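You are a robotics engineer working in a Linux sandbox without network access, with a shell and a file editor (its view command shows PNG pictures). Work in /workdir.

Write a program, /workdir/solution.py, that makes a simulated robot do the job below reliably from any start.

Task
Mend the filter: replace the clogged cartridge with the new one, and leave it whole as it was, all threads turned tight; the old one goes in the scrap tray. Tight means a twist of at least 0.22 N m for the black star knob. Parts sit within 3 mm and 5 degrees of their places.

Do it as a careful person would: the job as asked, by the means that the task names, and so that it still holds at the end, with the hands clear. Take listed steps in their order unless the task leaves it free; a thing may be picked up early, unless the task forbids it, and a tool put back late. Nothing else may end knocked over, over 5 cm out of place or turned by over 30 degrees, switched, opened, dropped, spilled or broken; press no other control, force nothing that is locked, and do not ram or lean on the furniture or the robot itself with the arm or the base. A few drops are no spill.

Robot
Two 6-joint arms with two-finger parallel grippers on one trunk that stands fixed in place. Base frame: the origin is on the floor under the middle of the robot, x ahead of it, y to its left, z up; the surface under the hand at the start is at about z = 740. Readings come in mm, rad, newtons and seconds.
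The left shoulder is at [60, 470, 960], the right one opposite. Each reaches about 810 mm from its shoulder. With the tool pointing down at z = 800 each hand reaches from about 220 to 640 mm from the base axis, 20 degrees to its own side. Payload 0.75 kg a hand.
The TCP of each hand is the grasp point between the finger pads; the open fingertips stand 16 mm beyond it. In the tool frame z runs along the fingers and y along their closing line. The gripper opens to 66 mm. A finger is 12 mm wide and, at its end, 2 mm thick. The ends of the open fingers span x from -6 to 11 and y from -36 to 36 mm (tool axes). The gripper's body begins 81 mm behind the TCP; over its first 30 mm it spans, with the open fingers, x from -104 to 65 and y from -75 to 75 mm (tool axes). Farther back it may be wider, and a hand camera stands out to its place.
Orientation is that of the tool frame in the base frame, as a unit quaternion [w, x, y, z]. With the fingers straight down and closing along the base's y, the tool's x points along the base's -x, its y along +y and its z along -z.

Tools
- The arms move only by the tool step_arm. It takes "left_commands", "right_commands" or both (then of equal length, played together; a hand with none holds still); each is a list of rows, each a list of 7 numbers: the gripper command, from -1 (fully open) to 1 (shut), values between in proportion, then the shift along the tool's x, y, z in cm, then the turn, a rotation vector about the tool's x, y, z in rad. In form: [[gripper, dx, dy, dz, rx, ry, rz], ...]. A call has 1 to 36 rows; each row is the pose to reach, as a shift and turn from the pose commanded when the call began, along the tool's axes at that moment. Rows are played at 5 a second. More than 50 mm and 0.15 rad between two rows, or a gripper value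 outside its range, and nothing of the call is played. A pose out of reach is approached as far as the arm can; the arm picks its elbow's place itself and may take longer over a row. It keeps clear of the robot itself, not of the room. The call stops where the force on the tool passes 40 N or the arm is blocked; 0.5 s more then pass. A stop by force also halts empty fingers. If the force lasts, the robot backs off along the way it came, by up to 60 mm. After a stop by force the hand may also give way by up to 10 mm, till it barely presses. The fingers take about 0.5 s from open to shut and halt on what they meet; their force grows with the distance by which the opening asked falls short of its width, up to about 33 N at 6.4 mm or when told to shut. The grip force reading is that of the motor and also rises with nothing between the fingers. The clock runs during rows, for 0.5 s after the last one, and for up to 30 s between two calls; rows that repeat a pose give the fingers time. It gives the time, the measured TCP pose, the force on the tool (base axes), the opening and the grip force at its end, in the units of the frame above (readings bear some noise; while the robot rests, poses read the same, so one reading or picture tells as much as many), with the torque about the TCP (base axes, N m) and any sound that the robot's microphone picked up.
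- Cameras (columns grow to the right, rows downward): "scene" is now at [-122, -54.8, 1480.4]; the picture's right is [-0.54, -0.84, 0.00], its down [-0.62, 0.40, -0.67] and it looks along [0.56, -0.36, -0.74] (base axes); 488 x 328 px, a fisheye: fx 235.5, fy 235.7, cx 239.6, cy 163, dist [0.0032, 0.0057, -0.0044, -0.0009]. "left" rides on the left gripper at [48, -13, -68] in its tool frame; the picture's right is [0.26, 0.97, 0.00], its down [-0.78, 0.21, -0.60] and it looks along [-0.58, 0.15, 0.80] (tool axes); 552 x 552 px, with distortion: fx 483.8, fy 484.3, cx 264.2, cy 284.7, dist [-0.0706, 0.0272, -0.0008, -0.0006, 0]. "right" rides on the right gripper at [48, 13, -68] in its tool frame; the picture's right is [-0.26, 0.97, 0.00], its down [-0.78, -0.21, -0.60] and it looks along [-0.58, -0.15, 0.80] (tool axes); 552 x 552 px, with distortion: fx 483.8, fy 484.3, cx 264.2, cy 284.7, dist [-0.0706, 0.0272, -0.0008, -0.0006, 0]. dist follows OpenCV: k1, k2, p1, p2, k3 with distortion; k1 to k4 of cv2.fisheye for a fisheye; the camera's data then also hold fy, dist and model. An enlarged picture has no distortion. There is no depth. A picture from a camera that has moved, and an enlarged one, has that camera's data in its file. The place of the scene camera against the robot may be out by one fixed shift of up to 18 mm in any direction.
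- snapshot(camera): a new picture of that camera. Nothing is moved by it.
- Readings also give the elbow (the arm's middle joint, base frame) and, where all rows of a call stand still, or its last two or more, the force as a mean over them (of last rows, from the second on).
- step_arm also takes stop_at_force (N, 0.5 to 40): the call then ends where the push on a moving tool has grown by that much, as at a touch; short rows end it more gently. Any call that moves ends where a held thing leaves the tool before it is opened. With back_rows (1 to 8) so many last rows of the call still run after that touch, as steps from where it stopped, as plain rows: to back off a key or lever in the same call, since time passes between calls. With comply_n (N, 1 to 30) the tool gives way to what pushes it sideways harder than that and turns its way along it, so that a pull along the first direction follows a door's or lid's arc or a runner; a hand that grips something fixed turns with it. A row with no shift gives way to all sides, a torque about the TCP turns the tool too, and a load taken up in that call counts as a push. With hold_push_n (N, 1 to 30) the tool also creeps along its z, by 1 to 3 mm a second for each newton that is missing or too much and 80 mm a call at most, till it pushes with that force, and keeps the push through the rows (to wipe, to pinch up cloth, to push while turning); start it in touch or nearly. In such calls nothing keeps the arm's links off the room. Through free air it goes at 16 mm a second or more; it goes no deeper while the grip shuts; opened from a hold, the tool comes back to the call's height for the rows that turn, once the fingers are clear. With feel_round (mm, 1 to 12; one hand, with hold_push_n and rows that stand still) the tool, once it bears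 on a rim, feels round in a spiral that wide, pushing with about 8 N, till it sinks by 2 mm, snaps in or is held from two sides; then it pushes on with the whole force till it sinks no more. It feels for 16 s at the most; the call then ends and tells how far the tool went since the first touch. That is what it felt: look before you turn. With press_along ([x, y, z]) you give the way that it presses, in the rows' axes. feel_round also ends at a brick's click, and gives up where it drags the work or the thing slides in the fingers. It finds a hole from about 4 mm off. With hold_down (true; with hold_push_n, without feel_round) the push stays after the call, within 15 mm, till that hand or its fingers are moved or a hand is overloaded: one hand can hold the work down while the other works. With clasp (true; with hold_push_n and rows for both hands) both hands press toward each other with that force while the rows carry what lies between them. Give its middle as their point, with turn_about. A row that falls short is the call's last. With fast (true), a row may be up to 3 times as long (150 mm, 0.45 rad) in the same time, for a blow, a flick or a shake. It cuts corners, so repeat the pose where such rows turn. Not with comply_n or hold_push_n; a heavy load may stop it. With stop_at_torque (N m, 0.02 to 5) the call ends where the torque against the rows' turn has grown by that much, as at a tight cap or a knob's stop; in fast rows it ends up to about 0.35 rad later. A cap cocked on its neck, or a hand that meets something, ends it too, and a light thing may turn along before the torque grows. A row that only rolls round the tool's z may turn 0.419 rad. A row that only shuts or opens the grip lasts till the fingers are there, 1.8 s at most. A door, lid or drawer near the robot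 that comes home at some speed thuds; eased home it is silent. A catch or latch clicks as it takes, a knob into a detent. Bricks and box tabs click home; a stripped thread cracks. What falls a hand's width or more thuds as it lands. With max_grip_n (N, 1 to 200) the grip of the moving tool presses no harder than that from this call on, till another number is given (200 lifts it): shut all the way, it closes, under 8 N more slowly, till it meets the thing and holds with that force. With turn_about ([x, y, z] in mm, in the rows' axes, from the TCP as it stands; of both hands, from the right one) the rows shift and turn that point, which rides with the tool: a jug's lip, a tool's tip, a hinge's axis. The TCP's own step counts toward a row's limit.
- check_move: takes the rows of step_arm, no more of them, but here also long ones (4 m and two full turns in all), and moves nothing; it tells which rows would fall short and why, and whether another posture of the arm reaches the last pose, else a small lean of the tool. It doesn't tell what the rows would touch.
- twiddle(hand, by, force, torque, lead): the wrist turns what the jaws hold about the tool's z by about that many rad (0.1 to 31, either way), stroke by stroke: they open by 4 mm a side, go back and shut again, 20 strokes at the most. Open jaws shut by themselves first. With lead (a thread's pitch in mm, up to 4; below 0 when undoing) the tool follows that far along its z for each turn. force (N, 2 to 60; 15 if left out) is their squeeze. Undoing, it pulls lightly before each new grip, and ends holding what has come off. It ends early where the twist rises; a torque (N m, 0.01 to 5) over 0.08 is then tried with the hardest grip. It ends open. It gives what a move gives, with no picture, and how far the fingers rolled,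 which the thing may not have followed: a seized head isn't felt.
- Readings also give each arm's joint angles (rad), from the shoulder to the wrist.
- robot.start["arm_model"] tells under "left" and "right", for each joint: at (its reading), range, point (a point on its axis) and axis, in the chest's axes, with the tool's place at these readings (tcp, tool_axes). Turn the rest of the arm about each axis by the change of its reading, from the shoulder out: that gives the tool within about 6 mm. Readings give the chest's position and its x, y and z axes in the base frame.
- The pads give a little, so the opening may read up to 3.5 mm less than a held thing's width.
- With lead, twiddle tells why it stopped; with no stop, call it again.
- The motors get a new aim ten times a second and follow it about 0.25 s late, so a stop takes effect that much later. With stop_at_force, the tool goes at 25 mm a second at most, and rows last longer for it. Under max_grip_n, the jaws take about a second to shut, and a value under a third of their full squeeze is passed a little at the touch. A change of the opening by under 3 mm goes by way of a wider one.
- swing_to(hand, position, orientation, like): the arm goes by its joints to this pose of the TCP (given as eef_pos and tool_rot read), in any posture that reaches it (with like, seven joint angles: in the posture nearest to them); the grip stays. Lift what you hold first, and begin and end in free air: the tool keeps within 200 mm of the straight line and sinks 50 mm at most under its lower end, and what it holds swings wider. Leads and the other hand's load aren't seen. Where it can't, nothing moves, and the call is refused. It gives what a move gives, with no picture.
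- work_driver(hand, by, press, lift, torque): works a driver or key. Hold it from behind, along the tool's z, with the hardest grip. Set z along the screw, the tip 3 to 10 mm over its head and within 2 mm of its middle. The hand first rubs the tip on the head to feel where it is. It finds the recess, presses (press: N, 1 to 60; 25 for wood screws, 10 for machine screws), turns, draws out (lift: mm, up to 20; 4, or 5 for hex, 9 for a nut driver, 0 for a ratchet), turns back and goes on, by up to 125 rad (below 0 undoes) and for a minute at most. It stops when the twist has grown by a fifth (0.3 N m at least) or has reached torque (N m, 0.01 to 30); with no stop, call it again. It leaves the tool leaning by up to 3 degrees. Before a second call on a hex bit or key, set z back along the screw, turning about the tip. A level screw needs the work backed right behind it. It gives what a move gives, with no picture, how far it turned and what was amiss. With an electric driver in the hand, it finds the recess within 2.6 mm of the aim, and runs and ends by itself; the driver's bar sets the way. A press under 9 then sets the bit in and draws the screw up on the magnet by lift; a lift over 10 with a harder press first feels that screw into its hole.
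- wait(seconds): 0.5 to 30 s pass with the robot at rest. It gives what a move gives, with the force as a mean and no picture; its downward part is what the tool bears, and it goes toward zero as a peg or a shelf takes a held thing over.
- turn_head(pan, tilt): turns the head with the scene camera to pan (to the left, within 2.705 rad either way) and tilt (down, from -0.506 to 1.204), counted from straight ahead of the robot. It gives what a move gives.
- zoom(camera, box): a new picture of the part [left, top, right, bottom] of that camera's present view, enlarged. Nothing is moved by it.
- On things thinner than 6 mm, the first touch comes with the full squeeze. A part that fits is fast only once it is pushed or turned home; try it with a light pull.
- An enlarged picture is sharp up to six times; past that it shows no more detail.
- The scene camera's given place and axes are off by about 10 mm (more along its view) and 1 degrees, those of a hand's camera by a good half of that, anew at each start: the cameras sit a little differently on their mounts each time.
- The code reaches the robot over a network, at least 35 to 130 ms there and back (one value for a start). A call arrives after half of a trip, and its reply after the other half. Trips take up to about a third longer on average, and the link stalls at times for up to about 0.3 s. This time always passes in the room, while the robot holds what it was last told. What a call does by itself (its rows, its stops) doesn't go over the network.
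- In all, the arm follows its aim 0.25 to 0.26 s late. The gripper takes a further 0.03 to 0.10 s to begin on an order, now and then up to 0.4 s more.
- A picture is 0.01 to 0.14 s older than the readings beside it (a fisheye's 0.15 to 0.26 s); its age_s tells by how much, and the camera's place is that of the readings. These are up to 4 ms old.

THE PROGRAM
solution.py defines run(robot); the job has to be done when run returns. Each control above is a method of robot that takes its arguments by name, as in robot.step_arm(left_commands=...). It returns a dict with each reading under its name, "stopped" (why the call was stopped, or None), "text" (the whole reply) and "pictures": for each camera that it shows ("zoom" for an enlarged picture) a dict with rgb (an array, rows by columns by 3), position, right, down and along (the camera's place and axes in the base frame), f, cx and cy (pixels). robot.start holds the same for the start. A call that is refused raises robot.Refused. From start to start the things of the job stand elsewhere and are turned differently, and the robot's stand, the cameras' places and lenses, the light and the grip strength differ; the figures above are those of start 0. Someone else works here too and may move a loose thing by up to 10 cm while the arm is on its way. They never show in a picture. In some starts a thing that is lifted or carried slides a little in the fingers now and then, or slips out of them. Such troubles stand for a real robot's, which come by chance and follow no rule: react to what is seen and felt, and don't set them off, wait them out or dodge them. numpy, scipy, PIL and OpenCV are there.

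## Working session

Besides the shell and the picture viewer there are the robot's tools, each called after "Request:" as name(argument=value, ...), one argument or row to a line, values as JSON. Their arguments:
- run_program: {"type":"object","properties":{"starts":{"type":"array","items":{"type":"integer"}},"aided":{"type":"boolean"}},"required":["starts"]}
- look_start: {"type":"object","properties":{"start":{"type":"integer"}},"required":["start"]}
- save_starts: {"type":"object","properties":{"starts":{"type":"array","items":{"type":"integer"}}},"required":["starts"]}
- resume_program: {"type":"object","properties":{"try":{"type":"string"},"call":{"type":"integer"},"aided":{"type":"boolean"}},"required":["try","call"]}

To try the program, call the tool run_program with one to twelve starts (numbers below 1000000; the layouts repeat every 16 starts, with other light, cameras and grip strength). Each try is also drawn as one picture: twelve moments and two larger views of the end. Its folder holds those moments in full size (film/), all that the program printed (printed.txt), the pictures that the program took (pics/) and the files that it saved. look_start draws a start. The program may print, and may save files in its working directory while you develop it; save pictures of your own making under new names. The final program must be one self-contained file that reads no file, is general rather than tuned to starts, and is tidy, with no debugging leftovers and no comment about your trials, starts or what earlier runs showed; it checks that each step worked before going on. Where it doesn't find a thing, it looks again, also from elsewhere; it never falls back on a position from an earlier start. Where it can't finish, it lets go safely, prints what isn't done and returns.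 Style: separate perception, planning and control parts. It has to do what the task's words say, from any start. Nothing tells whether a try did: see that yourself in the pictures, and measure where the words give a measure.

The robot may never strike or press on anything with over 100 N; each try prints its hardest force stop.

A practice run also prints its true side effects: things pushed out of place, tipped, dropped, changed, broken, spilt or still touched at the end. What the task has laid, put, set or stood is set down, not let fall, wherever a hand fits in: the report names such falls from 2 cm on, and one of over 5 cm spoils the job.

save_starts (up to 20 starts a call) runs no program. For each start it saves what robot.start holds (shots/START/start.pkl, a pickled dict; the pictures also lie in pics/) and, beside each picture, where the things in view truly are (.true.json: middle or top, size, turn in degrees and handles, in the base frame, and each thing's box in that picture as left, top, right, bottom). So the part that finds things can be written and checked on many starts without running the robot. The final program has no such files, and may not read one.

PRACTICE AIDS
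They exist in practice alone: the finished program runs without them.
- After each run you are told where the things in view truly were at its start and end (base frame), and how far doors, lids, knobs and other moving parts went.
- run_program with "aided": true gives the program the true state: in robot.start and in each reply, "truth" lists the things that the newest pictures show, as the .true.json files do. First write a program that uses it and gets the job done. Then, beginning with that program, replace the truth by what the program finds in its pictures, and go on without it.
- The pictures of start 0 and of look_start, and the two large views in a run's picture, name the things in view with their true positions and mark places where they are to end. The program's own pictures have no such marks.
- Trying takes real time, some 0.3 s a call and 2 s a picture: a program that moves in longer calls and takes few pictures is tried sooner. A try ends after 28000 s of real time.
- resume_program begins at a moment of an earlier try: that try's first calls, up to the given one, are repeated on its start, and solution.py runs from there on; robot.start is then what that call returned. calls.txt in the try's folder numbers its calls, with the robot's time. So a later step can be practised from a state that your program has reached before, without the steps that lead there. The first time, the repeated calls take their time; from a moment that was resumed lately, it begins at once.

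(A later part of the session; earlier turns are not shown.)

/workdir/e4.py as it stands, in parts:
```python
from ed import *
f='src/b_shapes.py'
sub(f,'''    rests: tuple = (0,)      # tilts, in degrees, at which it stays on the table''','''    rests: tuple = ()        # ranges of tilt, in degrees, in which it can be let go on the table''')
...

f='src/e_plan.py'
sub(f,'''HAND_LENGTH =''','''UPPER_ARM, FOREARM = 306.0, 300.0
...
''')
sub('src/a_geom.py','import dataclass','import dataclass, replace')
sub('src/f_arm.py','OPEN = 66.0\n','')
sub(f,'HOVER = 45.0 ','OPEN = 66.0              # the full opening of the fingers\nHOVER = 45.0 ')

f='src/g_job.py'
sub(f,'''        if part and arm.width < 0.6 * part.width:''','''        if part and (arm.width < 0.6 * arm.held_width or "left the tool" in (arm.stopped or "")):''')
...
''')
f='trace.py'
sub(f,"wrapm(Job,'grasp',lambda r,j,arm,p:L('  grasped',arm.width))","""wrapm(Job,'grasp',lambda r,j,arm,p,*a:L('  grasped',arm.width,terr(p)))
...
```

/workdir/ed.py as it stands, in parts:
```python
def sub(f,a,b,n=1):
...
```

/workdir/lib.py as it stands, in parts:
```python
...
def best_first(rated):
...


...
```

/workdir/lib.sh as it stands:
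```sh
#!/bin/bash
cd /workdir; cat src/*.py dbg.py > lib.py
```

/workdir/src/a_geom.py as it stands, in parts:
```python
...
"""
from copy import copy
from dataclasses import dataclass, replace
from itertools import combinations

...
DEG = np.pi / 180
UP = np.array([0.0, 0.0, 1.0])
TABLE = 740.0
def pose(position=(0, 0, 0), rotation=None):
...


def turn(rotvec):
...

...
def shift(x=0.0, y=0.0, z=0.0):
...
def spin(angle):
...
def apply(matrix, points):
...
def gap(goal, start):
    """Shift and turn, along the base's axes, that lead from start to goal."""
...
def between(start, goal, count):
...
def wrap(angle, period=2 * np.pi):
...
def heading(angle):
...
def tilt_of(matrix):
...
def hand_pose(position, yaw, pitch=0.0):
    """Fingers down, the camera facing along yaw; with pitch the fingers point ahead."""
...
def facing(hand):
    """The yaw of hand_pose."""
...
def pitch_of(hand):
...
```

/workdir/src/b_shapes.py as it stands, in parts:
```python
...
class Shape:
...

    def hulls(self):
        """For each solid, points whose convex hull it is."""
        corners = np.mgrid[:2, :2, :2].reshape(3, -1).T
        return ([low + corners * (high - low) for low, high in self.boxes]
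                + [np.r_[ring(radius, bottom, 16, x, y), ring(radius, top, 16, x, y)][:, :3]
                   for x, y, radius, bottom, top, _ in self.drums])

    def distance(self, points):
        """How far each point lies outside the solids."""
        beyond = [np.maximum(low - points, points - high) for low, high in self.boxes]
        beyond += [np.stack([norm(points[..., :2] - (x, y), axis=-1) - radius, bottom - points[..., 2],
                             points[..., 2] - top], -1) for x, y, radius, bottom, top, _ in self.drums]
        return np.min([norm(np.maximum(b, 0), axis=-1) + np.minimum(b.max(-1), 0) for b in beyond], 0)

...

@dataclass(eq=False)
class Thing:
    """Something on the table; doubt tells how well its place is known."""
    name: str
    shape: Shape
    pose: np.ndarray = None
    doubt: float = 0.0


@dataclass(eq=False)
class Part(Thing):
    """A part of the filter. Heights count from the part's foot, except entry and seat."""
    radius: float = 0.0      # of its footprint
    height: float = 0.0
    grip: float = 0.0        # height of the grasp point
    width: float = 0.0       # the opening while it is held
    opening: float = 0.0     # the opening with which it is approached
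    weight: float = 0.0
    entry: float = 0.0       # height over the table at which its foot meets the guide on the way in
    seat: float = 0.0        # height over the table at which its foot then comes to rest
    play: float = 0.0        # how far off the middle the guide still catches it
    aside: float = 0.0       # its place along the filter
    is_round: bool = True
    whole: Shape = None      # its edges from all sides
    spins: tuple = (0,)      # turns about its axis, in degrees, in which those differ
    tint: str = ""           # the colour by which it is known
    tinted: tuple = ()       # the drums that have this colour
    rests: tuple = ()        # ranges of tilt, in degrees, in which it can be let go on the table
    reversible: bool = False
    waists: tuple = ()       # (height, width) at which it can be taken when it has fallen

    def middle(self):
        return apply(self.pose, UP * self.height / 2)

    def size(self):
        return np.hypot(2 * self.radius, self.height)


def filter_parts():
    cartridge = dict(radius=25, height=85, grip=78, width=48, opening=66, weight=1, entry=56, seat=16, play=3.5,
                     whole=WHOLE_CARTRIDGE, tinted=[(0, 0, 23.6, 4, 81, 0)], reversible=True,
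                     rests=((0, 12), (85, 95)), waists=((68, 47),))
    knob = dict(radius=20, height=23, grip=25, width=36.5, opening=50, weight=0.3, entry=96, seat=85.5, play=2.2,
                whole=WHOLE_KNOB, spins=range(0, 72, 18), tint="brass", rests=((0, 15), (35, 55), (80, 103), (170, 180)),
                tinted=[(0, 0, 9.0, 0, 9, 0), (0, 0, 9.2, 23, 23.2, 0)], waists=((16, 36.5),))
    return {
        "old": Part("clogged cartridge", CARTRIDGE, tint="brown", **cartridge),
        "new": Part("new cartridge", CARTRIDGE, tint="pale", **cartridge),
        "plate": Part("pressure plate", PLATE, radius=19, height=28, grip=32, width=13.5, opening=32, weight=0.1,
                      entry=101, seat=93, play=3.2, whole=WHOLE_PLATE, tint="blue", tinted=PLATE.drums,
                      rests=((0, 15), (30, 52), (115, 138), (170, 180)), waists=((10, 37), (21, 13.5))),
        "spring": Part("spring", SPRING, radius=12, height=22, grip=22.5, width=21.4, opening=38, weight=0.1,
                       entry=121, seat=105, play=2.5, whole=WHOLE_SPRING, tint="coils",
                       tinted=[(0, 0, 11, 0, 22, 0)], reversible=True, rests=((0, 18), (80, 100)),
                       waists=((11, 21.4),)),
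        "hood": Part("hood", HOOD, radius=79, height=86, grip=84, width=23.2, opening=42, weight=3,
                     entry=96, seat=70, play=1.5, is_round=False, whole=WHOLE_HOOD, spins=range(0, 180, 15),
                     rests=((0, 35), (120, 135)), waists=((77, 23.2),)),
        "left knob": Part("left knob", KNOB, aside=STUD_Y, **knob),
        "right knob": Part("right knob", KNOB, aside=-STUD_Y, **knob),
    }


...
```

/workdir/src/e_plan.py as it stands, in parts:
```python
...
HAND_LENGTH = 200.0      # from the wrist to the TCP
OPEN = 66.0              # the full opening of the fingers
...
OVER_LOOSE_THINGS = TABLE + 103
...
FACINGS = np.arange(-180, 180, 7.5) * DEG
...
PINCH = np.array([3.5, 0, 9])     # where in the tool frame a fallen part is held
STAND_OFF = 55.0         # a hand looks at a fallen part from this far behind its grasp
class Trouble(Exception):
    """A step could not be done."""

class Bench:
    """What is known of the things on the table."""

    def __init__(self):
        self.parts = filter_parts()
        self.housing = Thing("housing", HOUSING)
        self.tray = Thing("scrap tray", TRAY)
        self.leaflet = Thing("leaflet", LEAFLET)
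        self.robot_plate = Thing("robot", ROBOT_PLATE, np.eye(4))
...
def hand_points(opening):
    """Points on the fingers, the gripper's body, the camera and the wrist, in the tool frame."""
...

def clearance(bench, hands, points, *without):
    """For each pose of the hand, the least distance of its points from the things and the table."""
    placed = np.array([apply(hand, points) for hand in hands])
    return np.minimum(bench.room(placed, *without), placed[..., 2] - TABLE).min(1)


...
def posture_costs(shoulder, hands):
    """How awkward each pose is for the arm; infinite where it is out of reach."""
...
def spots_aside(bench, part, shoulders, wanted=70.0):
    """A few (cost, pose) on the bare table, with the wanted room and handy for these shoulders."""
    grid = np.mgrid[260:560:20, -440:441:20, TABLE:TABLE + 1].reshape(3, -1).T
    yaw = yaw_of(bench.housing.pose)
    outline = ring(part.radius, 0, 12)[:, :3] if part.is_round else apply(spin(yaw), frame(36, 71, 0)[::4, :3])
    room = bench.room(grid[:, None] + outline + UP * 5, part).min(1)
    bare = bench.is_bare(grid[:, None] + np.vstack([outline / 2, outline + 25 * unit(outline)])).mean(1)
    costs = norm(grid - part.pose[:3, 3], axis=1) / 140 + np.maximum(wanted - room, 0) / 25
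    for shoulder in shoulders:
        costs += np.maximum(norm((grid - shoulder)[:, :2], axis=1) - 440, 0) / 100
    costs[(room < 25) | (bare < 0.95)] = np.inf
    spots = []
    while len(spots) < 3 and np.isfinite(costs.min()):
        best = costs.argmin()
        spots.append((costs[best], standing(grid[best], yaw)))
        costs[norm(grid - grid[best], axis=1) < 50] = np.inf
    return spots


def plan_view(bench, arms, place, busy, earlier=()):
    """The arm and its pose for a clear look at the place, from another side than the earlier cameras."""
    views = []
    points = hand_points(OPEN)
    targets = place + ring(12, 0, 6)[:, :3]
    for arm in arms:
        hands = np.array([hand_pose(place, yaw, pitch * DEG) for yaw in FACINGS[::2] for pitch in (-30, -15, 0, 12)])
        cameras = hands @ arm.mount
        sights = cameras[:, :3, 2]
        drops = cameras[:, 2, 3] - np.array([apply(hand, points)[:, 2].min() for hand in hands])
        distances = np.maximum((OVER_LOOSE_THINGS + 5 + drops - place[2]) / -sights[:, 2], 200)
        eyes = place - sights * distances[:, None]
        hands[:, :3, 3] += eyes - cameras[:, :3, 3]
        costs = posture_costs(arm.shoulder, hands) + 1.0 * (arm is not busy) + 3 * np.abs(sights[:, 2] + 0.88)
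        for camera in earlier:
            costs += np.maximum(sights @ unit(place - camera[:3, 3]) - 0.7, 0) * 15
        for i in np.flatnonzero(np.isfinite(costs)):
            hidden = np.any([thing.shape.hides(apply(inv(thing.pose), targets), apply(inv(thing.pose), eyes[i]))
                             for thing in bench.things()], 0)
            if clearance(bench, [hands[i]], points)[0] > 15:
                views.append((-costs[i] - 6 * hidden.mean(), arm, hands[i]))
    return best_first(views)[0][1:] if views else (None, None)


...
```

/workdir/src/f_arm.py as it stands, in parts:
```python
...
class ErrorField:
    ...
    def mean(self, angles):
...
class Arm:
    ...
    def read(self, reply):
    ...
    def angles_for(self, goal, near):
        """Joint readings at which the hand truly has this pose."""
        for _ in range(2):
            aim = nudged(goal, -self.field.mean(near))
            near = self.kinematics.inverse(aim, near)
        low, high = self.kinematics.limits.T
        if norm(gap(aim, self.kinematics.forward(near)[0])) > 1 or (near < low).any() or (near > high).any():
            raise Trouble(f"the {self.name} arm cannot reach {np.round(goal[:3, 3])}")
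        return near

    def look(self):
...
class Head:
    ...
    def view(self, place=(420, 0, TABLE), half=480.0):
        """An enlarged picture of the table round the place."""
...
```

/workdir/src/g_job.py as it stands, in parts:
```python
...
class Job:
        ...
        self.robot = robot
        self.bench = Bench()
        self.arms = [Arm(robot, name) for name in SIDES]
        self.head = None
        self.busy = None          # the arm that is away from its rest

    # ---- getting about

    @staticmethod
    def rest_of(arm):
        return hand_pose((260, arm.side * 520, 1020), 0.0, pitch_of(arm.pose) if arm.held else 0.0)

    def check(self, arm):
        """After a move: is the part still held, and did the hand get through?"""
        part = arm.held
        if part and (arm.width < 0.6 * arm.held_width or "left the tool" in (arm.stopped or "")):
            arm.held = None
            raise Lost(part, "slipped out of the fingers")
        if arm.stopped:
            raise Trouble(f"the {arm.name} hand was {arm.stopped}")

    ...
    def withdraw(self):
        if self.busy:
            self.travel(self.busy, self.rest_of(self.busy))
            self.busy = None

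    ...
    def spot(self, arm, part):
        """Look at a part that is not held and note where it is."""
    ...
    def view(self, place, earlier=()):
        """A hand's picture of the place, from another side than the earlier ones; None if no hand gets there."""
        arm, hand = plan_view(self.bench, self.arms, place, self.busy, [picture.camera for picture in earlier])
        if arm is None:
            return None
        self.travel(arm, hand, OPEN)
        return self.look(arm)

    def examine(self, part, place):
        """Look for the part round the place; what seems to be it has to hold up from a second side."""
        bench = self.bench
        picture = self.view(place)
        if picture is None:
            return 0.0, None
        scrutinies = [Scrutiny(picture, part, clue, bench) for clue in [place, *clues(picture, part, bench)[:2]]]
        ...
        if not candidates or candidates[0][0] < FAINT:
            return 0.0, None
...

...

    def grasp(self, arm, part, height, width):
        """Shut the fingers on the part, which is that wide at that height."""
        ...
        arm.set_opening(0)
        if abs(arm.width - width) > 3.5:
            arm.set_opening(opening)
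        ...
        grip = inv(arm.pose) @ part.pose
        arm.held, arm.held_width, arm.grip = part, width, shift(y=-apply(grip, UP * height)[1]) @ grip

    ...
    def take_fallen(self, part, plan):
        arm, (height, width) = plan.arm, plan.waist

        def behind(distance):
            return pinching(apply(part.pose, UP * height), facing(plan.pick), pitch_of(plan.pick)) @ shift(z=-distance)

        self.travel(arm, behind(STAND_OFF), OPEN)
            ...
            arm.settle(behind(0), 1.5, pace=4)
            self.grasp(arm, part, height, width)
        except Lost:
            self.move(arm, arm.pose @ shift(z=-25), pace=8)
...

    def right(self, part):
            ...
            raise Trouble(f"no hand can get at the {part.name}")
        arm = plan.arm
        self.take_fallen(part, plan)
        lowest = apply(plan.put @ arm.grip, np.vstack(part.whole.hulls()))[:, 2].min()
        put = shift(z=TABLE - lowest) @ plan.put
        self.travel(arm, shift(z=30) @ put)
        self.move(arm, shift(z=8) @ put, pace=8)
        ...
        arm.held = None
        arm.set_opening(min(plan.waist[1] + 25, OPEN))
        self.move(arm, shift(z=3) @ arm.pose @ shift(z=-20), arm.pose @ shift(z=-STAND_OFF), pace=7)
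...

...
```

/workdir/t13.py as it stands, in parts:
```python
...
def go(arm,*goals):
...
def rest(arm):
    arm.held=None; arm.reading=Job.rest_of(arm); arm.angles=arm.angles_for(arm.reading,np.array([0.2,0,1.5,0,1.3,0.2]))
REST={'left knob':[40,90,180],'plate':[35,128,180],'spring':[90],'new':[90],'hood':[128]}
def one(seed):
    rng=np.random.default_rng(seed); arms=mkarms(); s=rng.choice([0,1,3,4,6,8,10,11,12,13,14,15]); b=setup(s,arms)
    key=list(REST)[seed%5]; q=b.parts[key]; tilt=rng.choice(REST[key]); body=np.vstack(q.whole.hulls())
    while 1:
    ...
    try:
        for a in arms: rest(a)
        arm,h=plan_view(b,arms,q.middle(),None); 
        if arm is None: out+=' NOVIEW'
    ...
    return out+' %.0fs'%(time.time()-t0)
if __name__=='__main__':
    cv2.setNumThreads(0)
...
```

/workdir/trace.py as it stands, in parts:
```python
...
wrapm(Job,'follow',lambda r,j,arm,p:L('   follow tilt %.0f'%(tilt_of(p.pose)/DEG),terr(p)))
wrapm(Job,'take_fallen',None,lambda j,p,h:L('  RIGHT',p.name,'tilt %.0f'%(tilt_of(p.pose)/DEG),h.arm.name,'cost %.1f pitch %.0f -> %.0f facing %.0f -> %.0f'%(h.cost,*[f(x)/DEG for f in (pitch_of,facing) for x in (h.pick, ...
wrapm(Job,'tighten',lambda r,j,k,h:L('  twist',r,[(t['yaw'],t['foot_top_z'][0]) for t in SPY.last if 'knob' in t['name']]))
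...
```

```bash
cd /workdir && export OMP_NUM_THREADS=1 OPENBLAS_NUM_THREADS=1; cat > e5.py <<'E'
from ed import *
sub('src/b_shapes.py','waists=((16, 36.5),)','waists=((13.5, 36.5),)')
f='src/e_plan.py'
sub(f,'''class Bench:''','''class NoWay(Trouble):
    """A move was not begun, since the arm cannot make it."""


class Bench:''')
sub('src/f_arm.py','raise Trouble(f"the {self.name} arm cannot reach','raise NoWay(f"the {self.name} arm cannot reach')
sub(f,'''    """The arm and its pose for a clear look at the place, from another side than the earlier cameras."""''','''    """A few (arm, pose) for a clear look at the place, from another side than the earlier cameras."""''')
sub(f,'''    return best_first(views)[0][1:] if views else (None, None)''','''    return [view[1:] for view in best_first(views)[:12]]''')
sub(f,'def plan_view(','def plan_views(')
between(f,'@dataclass\nclass Regrasp',None,'''@dataclass
class Regrasp:
    """How an arm takes a fallen part, at this height along its axis, and how it puts it down."""
    cost: float = np.inf
    arm: object = None
    pick: np.ndarray = None
    height: float = 0.0
    width: float = 0.0
    is_square: bool = True    # whether the fingers close across the part's axis
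    opening: float = 0.0
    put: np.ndarray = None


def pinching(point, hand):
    """The hand, moved so that the point lies between its fingertips."""
    return pose(point, hand[:3, :3]) @ pose(-PINCH)


def reach_costs(arm, hands):
    """Posture costs that cover the way in along the fingers and the way up."""
    return np.max([posture_costs(arm.shoulder, ends)
                   for ends in (hands, hands @ shift(z=-STAND_OFF), shift(z=90) @ hands)], 0)


def pinches(arms, part):
    """The ways in which the arms reach a fallen part: square across a waist, or else anyhow round its middle."""
    leans = [(0, 0)] + [(way, lean) for way in range(0, 360, 15) for lean in (10, 20, 30, 35, 40, 45)]
    hands = np.array([pose(rotation=turn(heading(way * DEG) * lean * DEG)) @ hand_pose((0, 0, 0), yaw * DEG)
                      for way, lean in leans for yaw in range(0, 360, 10)])
    skews = np.abs(hands[:, :3, 1] @ part.pose[:3, 2])
    extents = np.ptp(hands[:, :3, 1] @ apply(part.pose, np.vstack(part.whole.hulls())).T, axis=1)
    kinds = [(np.flatnonzero(skews < 0.15), height, np.full(len(hands), width), 3 * index + 4 * skews, True)
             for index, (middle, width) in enumerate(part.waists)
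             for height in {middle, part.height - middle if part.reversible else middle}]
    kinds.append((np.flatnonzero((skews >= 0.15) & (extents < 50))[::3], part.height / 2, extents,
                  4 + 4 * np.minimum(skews, 1 - skews), False))
    for chosen, height, widths, extras, is_square in kinds:
        picks = np.reshape([pinching(apply(part.pose, UP * height), hand) for hand in hands[chosen]], (-1, 4, 4))
        for arm in arms:
            for cost, pick, width in zip(reach_costs(arm, picks) + extras[chosen], picks, widths[chosen]):
                if np.isfinite(cost):
                    yield Regrasp(cost, arm, pick, height, width, is_square)


def ways_to_put(part, regrasp):
    """The two best (cost, pose) for putting the part down, less the place and the facing."""
    hands = np.array([pose(rotation=regrasp.pick[:3, :3]), *PITCHED_HANDS[:len(PITCHED_HANDS) * regrasp.is_square]])
    grip, rises = inv(regrasp.pick) @ part.pose, hands[:, 2, :3]
    tilts = np.arccos(np.clip(rises @ grip[:3, 2], -1, 1)) / DEG
    if part.reversible:
        tilts = np.minimum(tilts, 180 - tilts)
    hands[:, 2, 3] = -(apply(grip, np.vstack(part.whole.hulls())) @ rises.T).min(0)
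    room = hands[:, 2, 3] + (OPEN_HAND @ rises.T - 3 * (OPEN_HAND[:, 2:] < -40)).min(0)
    costs = np.full(len(hands), np.inf)
    costs[0] = 40
    for rank, (low, high) in enumerate(part.rests):
        rests = (tilts >= low) & (tilts <= high) & (room > -1.5) & regrasp.is_square
        costs[rests] = (10 * rank + (tilts - low) / 6 + np.maximum(5 - room, 0) / 4)[rests]
    return [(costs[i], hands[i]) for i in np.argsort(costs)[:2] if np.isfinite(costs[i])]


def pick_room(bench, part, regrasp):
    """The cost of what stands in the way of the pick, and the best opening for it."""
    if part.whole.distance(apply(inv(part.pose) @ regrasp.pick, hand_points(regrasp.width + 5))).min() < -1:
        return np.inf, 0.0
    choices = []
    for spare in (18, 9):
        opening = min(regrasp.width + spare, OPEN)
        swept = np.vstack([hand_points(opening) - UP * back for back in (0, 10, 25)] + [OPEN_HAND - UP * STAND_OFF])
        points = apply(regrasp.pick, swept)
        room = min(bench.room(points, part).min(), np.min(points[:, 2] - TABLE + 2 * (swept[:, 2] > 0)))
        choices.append((max(7 - room, 0) / 2 + (18 - spare) / 6 if room > 0 else np.inf, opening))
    return min(choices)


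def put_place(bench, part, arm, hand, spots):
    """The cost and the pose of the best spot and facing for a hand that puts the part down."""
    hands = np.array([pose(spot[:3, 3]) @ spin(yaw) @ hand for _, spot in spots for yaw in FACINGS[::2]])
    costs = reach_costs(arm, hands) + np.repeat([cost for cost, _ in spots], len(FACINGS[::2])) / 2
    swept = np.vstack([OPEN_HAND, OPEN_HAND - UP * STAND_OFF])
    for i in np.argsort(costs)[:np.isfinite(costs).sum()]:
        if bench.room(apply(hands[i], swept), part).min() > 15:
            return costs[i], hands[i]
    return np.inf, None


def plan_righting(bench, arms, part):
    """The regrasp that brings a fallen part nearest to standing upright in a free place."""
    spots = {arm: spots_aside(bench, part, [arm.shoulder], 130) for arm in arms}
    options = [(regrasp.cost + cost, regrasp, hand) for regrasp in pinches([a for a in arms if spots[a]], part)
               for cost, hand in ways_to_put(part, regrasp)]
    best, tried = Regrasp(), 0
    for cost, regrasp, hand in sorted(options, key=lambda option: option[0]):
        if cost > best.cost or tried > 40 and np.isfinite(best.cost):
            break
        extra, opening = pick_room(bench, part, regrasp)
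        if cost + extra < best.cost:
            tried += 1
            last, put = put_place(bench, part, regrasp.arm, hand, spots[regrasp.arm])
            if cost + extra + last < best.cost:
                best = replace(regrasp, cost=cost + extra + last, opening=opening, put=put)
    return best


def rest_of(arm):
    return hand_pose((260, arm.side * 520, 1020), 0.0, pitch_of(arm.pose) if arm.held else 0.0)


def plan_route(bench, arm, goal):
    """Poses that lead the hand up, across and down to the goal."""
    start, points = arm.pose, hand_points(max(arm.width, arm.opening))
    if arm.held:
        points = np.vstack([points, apply(arm.grip, np.vstack(arm.held.shape.hulls()))])

    def raised(hand, level):
        return shift(z=max(level - apply(hand, points)[:, 2].min(), 0)) @ hand

    step = gap(goal, start)
    if norm(step[:2]) < 25 and norm(step[3:]) < 0.3:
        return [shift(z=max(start[2, 3], goal[2, 3]) - end[2, 3]) @ end for end in (start, goal)] + [goal]
    # The hand swivels the way that does not wind up its wrist.
    outward = [np.arctan2(*(apply(end, -UP * HAND_LENGTH) - arm.shoulder)[1::-1]) for end in (start, goal)]
    yaw = np.mean([way + wrap(facing(end) - way) for way, end in zip(outward, (start, goal))])
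    pitch = (pitch_of(start) + pitch_of(goal)) / 2
    routes = []
    for detour, lean in ((0, pitch), (0, 0), (0.4, 0), (0.8, 0)):
        for level in np.arange(OVER_LOOSE_THINGS, TABLE + 250, 8):
            up, over = raised(start, level), raised(goal, level)
            halfway = (1 - detour) * (up + over)[:3, 3] / 2 + detour * rest_of(arm)[:3, 3]
            middle = raised(hand_pose(halfway, yaw, lean), level)
            count = int(norm(gap(middle, up)[:3]) / 18 + norm(step[3:]) / 0.3) + 2
            across = [up, *between(up, middle, count), *between(middle, over, count)]
            reached = np.isfinite(posture_costs(arm.shoulder, shift(z=-12) @ np.array(across)))
            if reached.all() or level == OVER_LOOSE_THINGS:
                room = clearance(bench, across, points, arm.held).min()
                if room >= 16 and reached.all():
                    return [up, middle, over, goal]
                if room >= 4:
                    routes.append((min(room, 16) - 20 * np.mean(~reached) - 2 * detour, [up, middle, over, goal]))
    if not routes:
        raise NoWay(f"there is no clear way for the {arm.name} hand")
    return best_first(routes)[0][1]
''')
sub(f,'''def clearance(bench''','''OPEN_HAND = hand_points(OPEN)
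PITCHED_HANDS = [hand_pose((0, 0, 0), 0.0, pitch * DEG) for pitch in range(-65, 76, 3)]


def clearance(bench''')
sub(f,'''    points = hand_points(OPEN)
    targets''','''    targets''')
sub(f,'np.array([apply(hand, points)[:, 2].min() for hand in hands])','np.array([apply(hand, OPEN_HAND)[:, 2].min() for hand in hands])')
sub(f,'clearance(bench, [hands[i]], points)','clearance(bench, [hands[i]], OPEN_HAND)')
sub(f,'''    while len(spots) < 3 and''','''    while len(spots) < 4 and''')
f='src/g_job.py'
between(f,'    @staticmethod\n    def rest_of','    def check(','')
sub(f,'self.rest_of(','rest_of(',0)
between(f,'        arm, hand = plan_view(','    def examine','''        for arm, hand in plan_views(self.bench, self.arms, place, self.busy, [each.camera for each in earlier]):
            with suppress(NoWay):
                self.travel(arm, hand, OPEN)
                return self.look(arm)
        return None

''')
sub('src/a_geom.py','from copy','from contextlib import suppress\nfrom copy')
sub(f,'''        arm, (height, width) = plan.arm, plan.waist

        def behind(distance):
            return pinching(apply(part.pose, UP * height), facing(plan.pick), pitch_of(plan.pick)) @ shift(z=-distance)
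''','''        arm = plan.arm

        def behind(distance):
            return pinching(apply(part.pose, UP * plan.height), plan.pick) @ shift(z=-distance)
''')
sub(f,'''            self.grasp(arm, part, height, width)
''','''            self.grasp(arm, part, plan.height, plan.width, 5 if plan.is_square else 0.7 * plan.width)
''')
sub(f,'def grasp(self, arm, part, height, width):','def grasp(self, arm, part, height, width, tolerance=3.5):')
sub(f,'if abs(arm.width - width) > 3.5:','if abs(arm.width - width) > tolerance:')
sub(f,'arm.held, arm.held_width, arm.grip = part, width,','arm.held, arm.held_width, arm.grip = part, arm.width,')
sub(f,'min(plan.waist[1] + 25, OPEN)','min(plan.width + 25, OPEN)')
sub('trace.py','h.waist,h.opening','h.height,h.is_square,h.opening')
sub('src/b_shapes.py','''    def hulls(self):
        """For each solid, points whose convex hull it is."""''','''    @cached_property
    def hulls(self):
        """For each solid, points whose convex hull it is."""''')
sub('src/b_shapes.py','''    def distance(self, points):''','''    @cached_property
    def corners(self):
        return np.vstack(self.hulls)

    def distance(self, points):''')
sub('src/a_geom.py','from itertools','from functools import cached_property\nfrom itertools')
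import re,glob
for f in glob.glob('src/*.py')+['t13.py']:
    s=open(f).read(); s=re.sub(r'np\.vstack\(([\w.]+)\.hulls\(\)\)',r'\1.corners',s).replace('.hulls()','.hulls').replace('Job.rest_of','rest_of'); open(f,'w').write(s)
f='t13.py'
between(f,"    try:\n        for a in arms: rest","if __name__",'''    busy=None
    def travel(arm,goal):
        nonlocal busy
        if busy is not arm and busy: go(busy,*plan_route(b,busy,rest_of(busy)))
        busy=arm; return go(arm,*plan_route(b,arm,goal))
    try:
      for a in arms: rest(a)
      for n in range(6):
        cams=[]
        for k in range(2 if n==0 else 1):
            for i,(arm,h) in enumerate(plan_views(b,arms,q.middle(),busy,cams)):
                try: travel(arm,h); cams.append(h@arm.mount); break
                except NoWay: out+=' (v)'
            else: out+=' NOVIEW'
        pl=plan_righting(b,arms,q)
        if not np.isfinite(pl.cost): out+=' NONE (%d reach)'%len(list(pinches(arms,q))); break
        arm=pl.arm; w=pl.put@inv(pl.pick)@q.pose; t2=tilt_of(w)/DEG; t2=min(t2,180-t2) if q.reversible else t2
        j=[travel(arm,pl.pick@shift(z=-STAND_OFF)),go(arm,pl.pick)]
        arm.held,arm.grip=q,inv(pl.pick)@q.pose; go(arm,shift(z=6)@pl.pick@shift(z=-30))
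        j+=[travel(arm,shift(z=30)@pl.put),go(arm,pl.put)]; arm.held=None; q.pose=w
        go(arm,pl.put@shift(z=-STAND_OFF)); j.append(travel(arm,rest_of(arm)))
        out+=' | %s%s c%.0f %.0f>%.0f t%.0f j%.1f'%(arm.name[0],'' if pl.is_square else '*',pl.cost,180-tilt_of(pl.pick)/DEG,pitch_of(pl.put)/DEG,t2,max(x[0] for x in j))
        r=min([0]+REST[key],key=lambda r:abs(r-t2))
        if r==0 or t2<q.rests[0][1]: out+=' OK'; break
        a=w[:3,2]; w=pose(w[:3,3],turn(UP*np.arctan2(a[1],a[0]))@turn([0,r*DEG,0])); q.pose=shift(z=TABLE-apply(w,body)[:,2].min())@w
    except Trouble as e: out+=' TROUBLE %s'%e
    return out+' %.0fs'%(time.time()-t0)
''')
E
python e5.py && ./lib.sh && time python t13.py "range(40)"
```

```text
  0 L14 left knob  90 at [417. 161.] rel [102. 141.] room   6: | l c9 40>-41 t11 j0.3 OK 2s
  1 L8  plate     128 at [271. -99.] rel [-144. -169.] room   4: | r c22 20>-32 t115 j0.2 | r c21 40>-41 t51 j0.3 | r c2 0>-35 t0 j0.1 OK 10s
  2 L14 spring     90 at [268. 120.] rel [-47. 100.] room   6: | l* c49 10>10 t90 j0.2 | l c8 35>-41 t14 j0.2 OK 23s
  3 L13 new        90 at [534.  38.] rel [ 69. -32.] room  12: | r c9 35>70 t7 j0.3 OK 2s
  4 L12 hood      128 at [480. -96.] rel [ 115. -116.] room  23: | l c12 35>-65 t33 j0.2 OK 2s
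  5 L12 left knob 180 at [492.  14.] rel [127.  -6.] room  52: | r c28 35>-44 t101 j0.2 | r c8 40>-44 t12 j0.2 OK 5s
  6 L8  plate     128 at [494. -18.] rel [ 79. -88.] room  17: | r c20 40>-41 t51 j0.2 | r c1 0>-35 t0 j0.1 OK 2s
  7 L15 spring     90 at [274. 229.] rel [-41. 209.] room  10: | l c10 35>-41 t14 j0.2 OK 2s
  8 L12 new        90 at [ 456. -189.] rel [  91. -209.] room  44: | r c2 35>-59 t1 j0.1 OK 2s
  9 L8  hood      128 at [501. 137.] rel [86. 67.] room   1: | l c10 35>73 t20 j0.4 OK 3s
 10 L13 left knob 180 at [364. -37.] rel [-101. -107.] room   1: | r c29 35>-44 t101 j0.2 | r c7 40>-41 t14 j0.3 OK 6s
 11 L1  plate      35 at [430. 158.] rel [115.  88.] room  38: | l c8 10>-29 t1 j0.1 OK 15s
 12 L11 spring     90 at [297. -98.] rel [ -18. -118.] room  11: | r c14 10>1 t81 j0.1 | r c13 0>-8 t82 j0.1 | r c7 40>37 t13 j0.2 OK 16s
 13 L14 new        90 at [231. 208.] rel [-84. 188.] room   5: | l c14 30>10 t87 j0.1 | l c3 30>-65 t3 j0.2 OK 17s
 14 L1  hood      128 at [450.  -4.] rel [135. -74.] room   1: NONE (352 reach) 2s
 15 L15 left knob 180 at [ 423. -147.] rel [ 108. -167.] room  25: | r c29 35>-44 t101 j0.2 | r c13 20>-44 t35 j0.2 | r c1 10>-41 t0 j0.1 OK 7s
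 16 L10 plate     128 at [251. -99.] rel [-114.  -69.] room  39: | r c23 20>-8 t116 j0.1 | r c17 40>37 t51 j0.3 | r c5 10>-41 t3 j0.2 OK 15s
 17 L12 spring     90 at [446.  52.] rel [81. 32.] room  21: | l c17 10>-8 t81 j0.3 | l c7 40>37 t13 j0.3 OK 6s
 18 L14 new        90 at [ 345. -159.] rel [  30. -179.] room  17: | r c4 35>58 t2 j0.2 OK 2s
 19 L11 hood      128 at [ 342. -196.] rel [  27. -216.] room  10: NONE (647 reach) 2s
 20 L14 left knob  40 at [245.   0.] rel [-70. -20.] room   3: NONE (2552 reach) 26s
 21 L4  plate     180 at [388. -64.] rel [-77.  16.] room   9: | l c22 30>-35 t115 j0.1 | l c20 10>-23 t115 j0.1 | l c20 10>-23 t115 j0.1 | l c20 10>-23 t115 j0.1 | l c20 10>-23 t115 j0.1 | l c20 10>-23 t115 j0.1 7s
 22 L13 spring     90 at [383.  24.] rel [-82. -46.] room   8: | l c16 10>1 t80 j0.1 | r c9 30>-44 t17 j0.2 OK 9s
 23 L0  new        90 at [256.  52.] rel [-109.  132.] room   9: | l c3 35>-56 t2 j0.2 OK 3s
 24 L6  hood      128 at [429. 151.] rel [ 14. 181.] room   1: NONE (622 reach) 3s
 25 L10 left knob  40 at [ 219. -157.] rel [-146. -127.] room   2: | r* c49 30>-30 t40 j0.1 | r c5 20>-41 t3 j0.2 OK 25s
 26 L14 plate     128 at [222. -17.] rel [-93. -37.] room  10: NONE (3186 reach) 27s
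 27 L0  spring     90 at [ 280. -155.] rel [-85. -75.] room  14: | r c17 0>10 t80 j0.1 | r c8 35>-41 t14 j0.3 OK 11s
 28 L11 new        90 at [288. 229.] rel [-27. 209.] room   5: | l c6 35>61 t3 j0.3 OK 4s
 29 L15 hood      128 at [457. 153.] rel [142. 133.] room   8: | l c13 35>73 t21 j0.3 OK 2s
 30 L1  left knob  40 at [378.  23.] rel [ 63. -47.] room   2: | l c7 20>-26 t3 j0.1 OK 12s
 31 L10 plate     180 at [275. -23.] rel [-90.   7.] room  18: | l c26 20>-44 t116 j0.1 | l c20 10>-23 t115 j0.1 | l c20 10>-23 t115 j0.1 | l c20 10>-23 t115 j0.1 | l c20 10>-23 t115 j0.1 | l c20 10>-23 t115 j0.1 41s
 32 L14 spring     90 at [426. -91.] rel [ 111. -111.] room  51: | r c9 35>-41 t16 j0.2 OK 2s
 33 L14 new        90 at [ 414. -106.] rel [  99. -126.] room  18: | r c3 40>-50 t1 j0.2 OK 2s
 34 L0  hood      128 at [301. -16.] rel [-64.  64.] room   2: NONE (906 reach) 4s
 35 L1  left knob  90 at [228. 266.] rel [-87. 196.] room   6: | l c25 30>-29 t81 j0.2 | l c18 10>37 t54 j0.2 | l c3 10>-38 t2 j0.2 OK 17s
 36 L6  plate      35 at [311.  44.] rel [-104.   74.] room  27: | l c6 10>37 t8 j0.3 OK 6s
 37 L1  spring     90 at [423.  34.] rel [108. -36.] room  33: | r c17 10>-8 t81 j0.2 | r c13 10>-20 t80 j0.1 | r c7 40>37 t14 j0.2 OK 14s
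 38 L3  new        90 at [520.  -2.] rel [105. -72.] room  28: | r c2 35>-59 t2 j0.2 OK 1s
 39 L15 hood      128 at [269. 172.] rel [-46. 152.] room   1: NONE (733 reach) 3s
real	3m15.740s
user	6m27.616s
sys	0m0.343s
```

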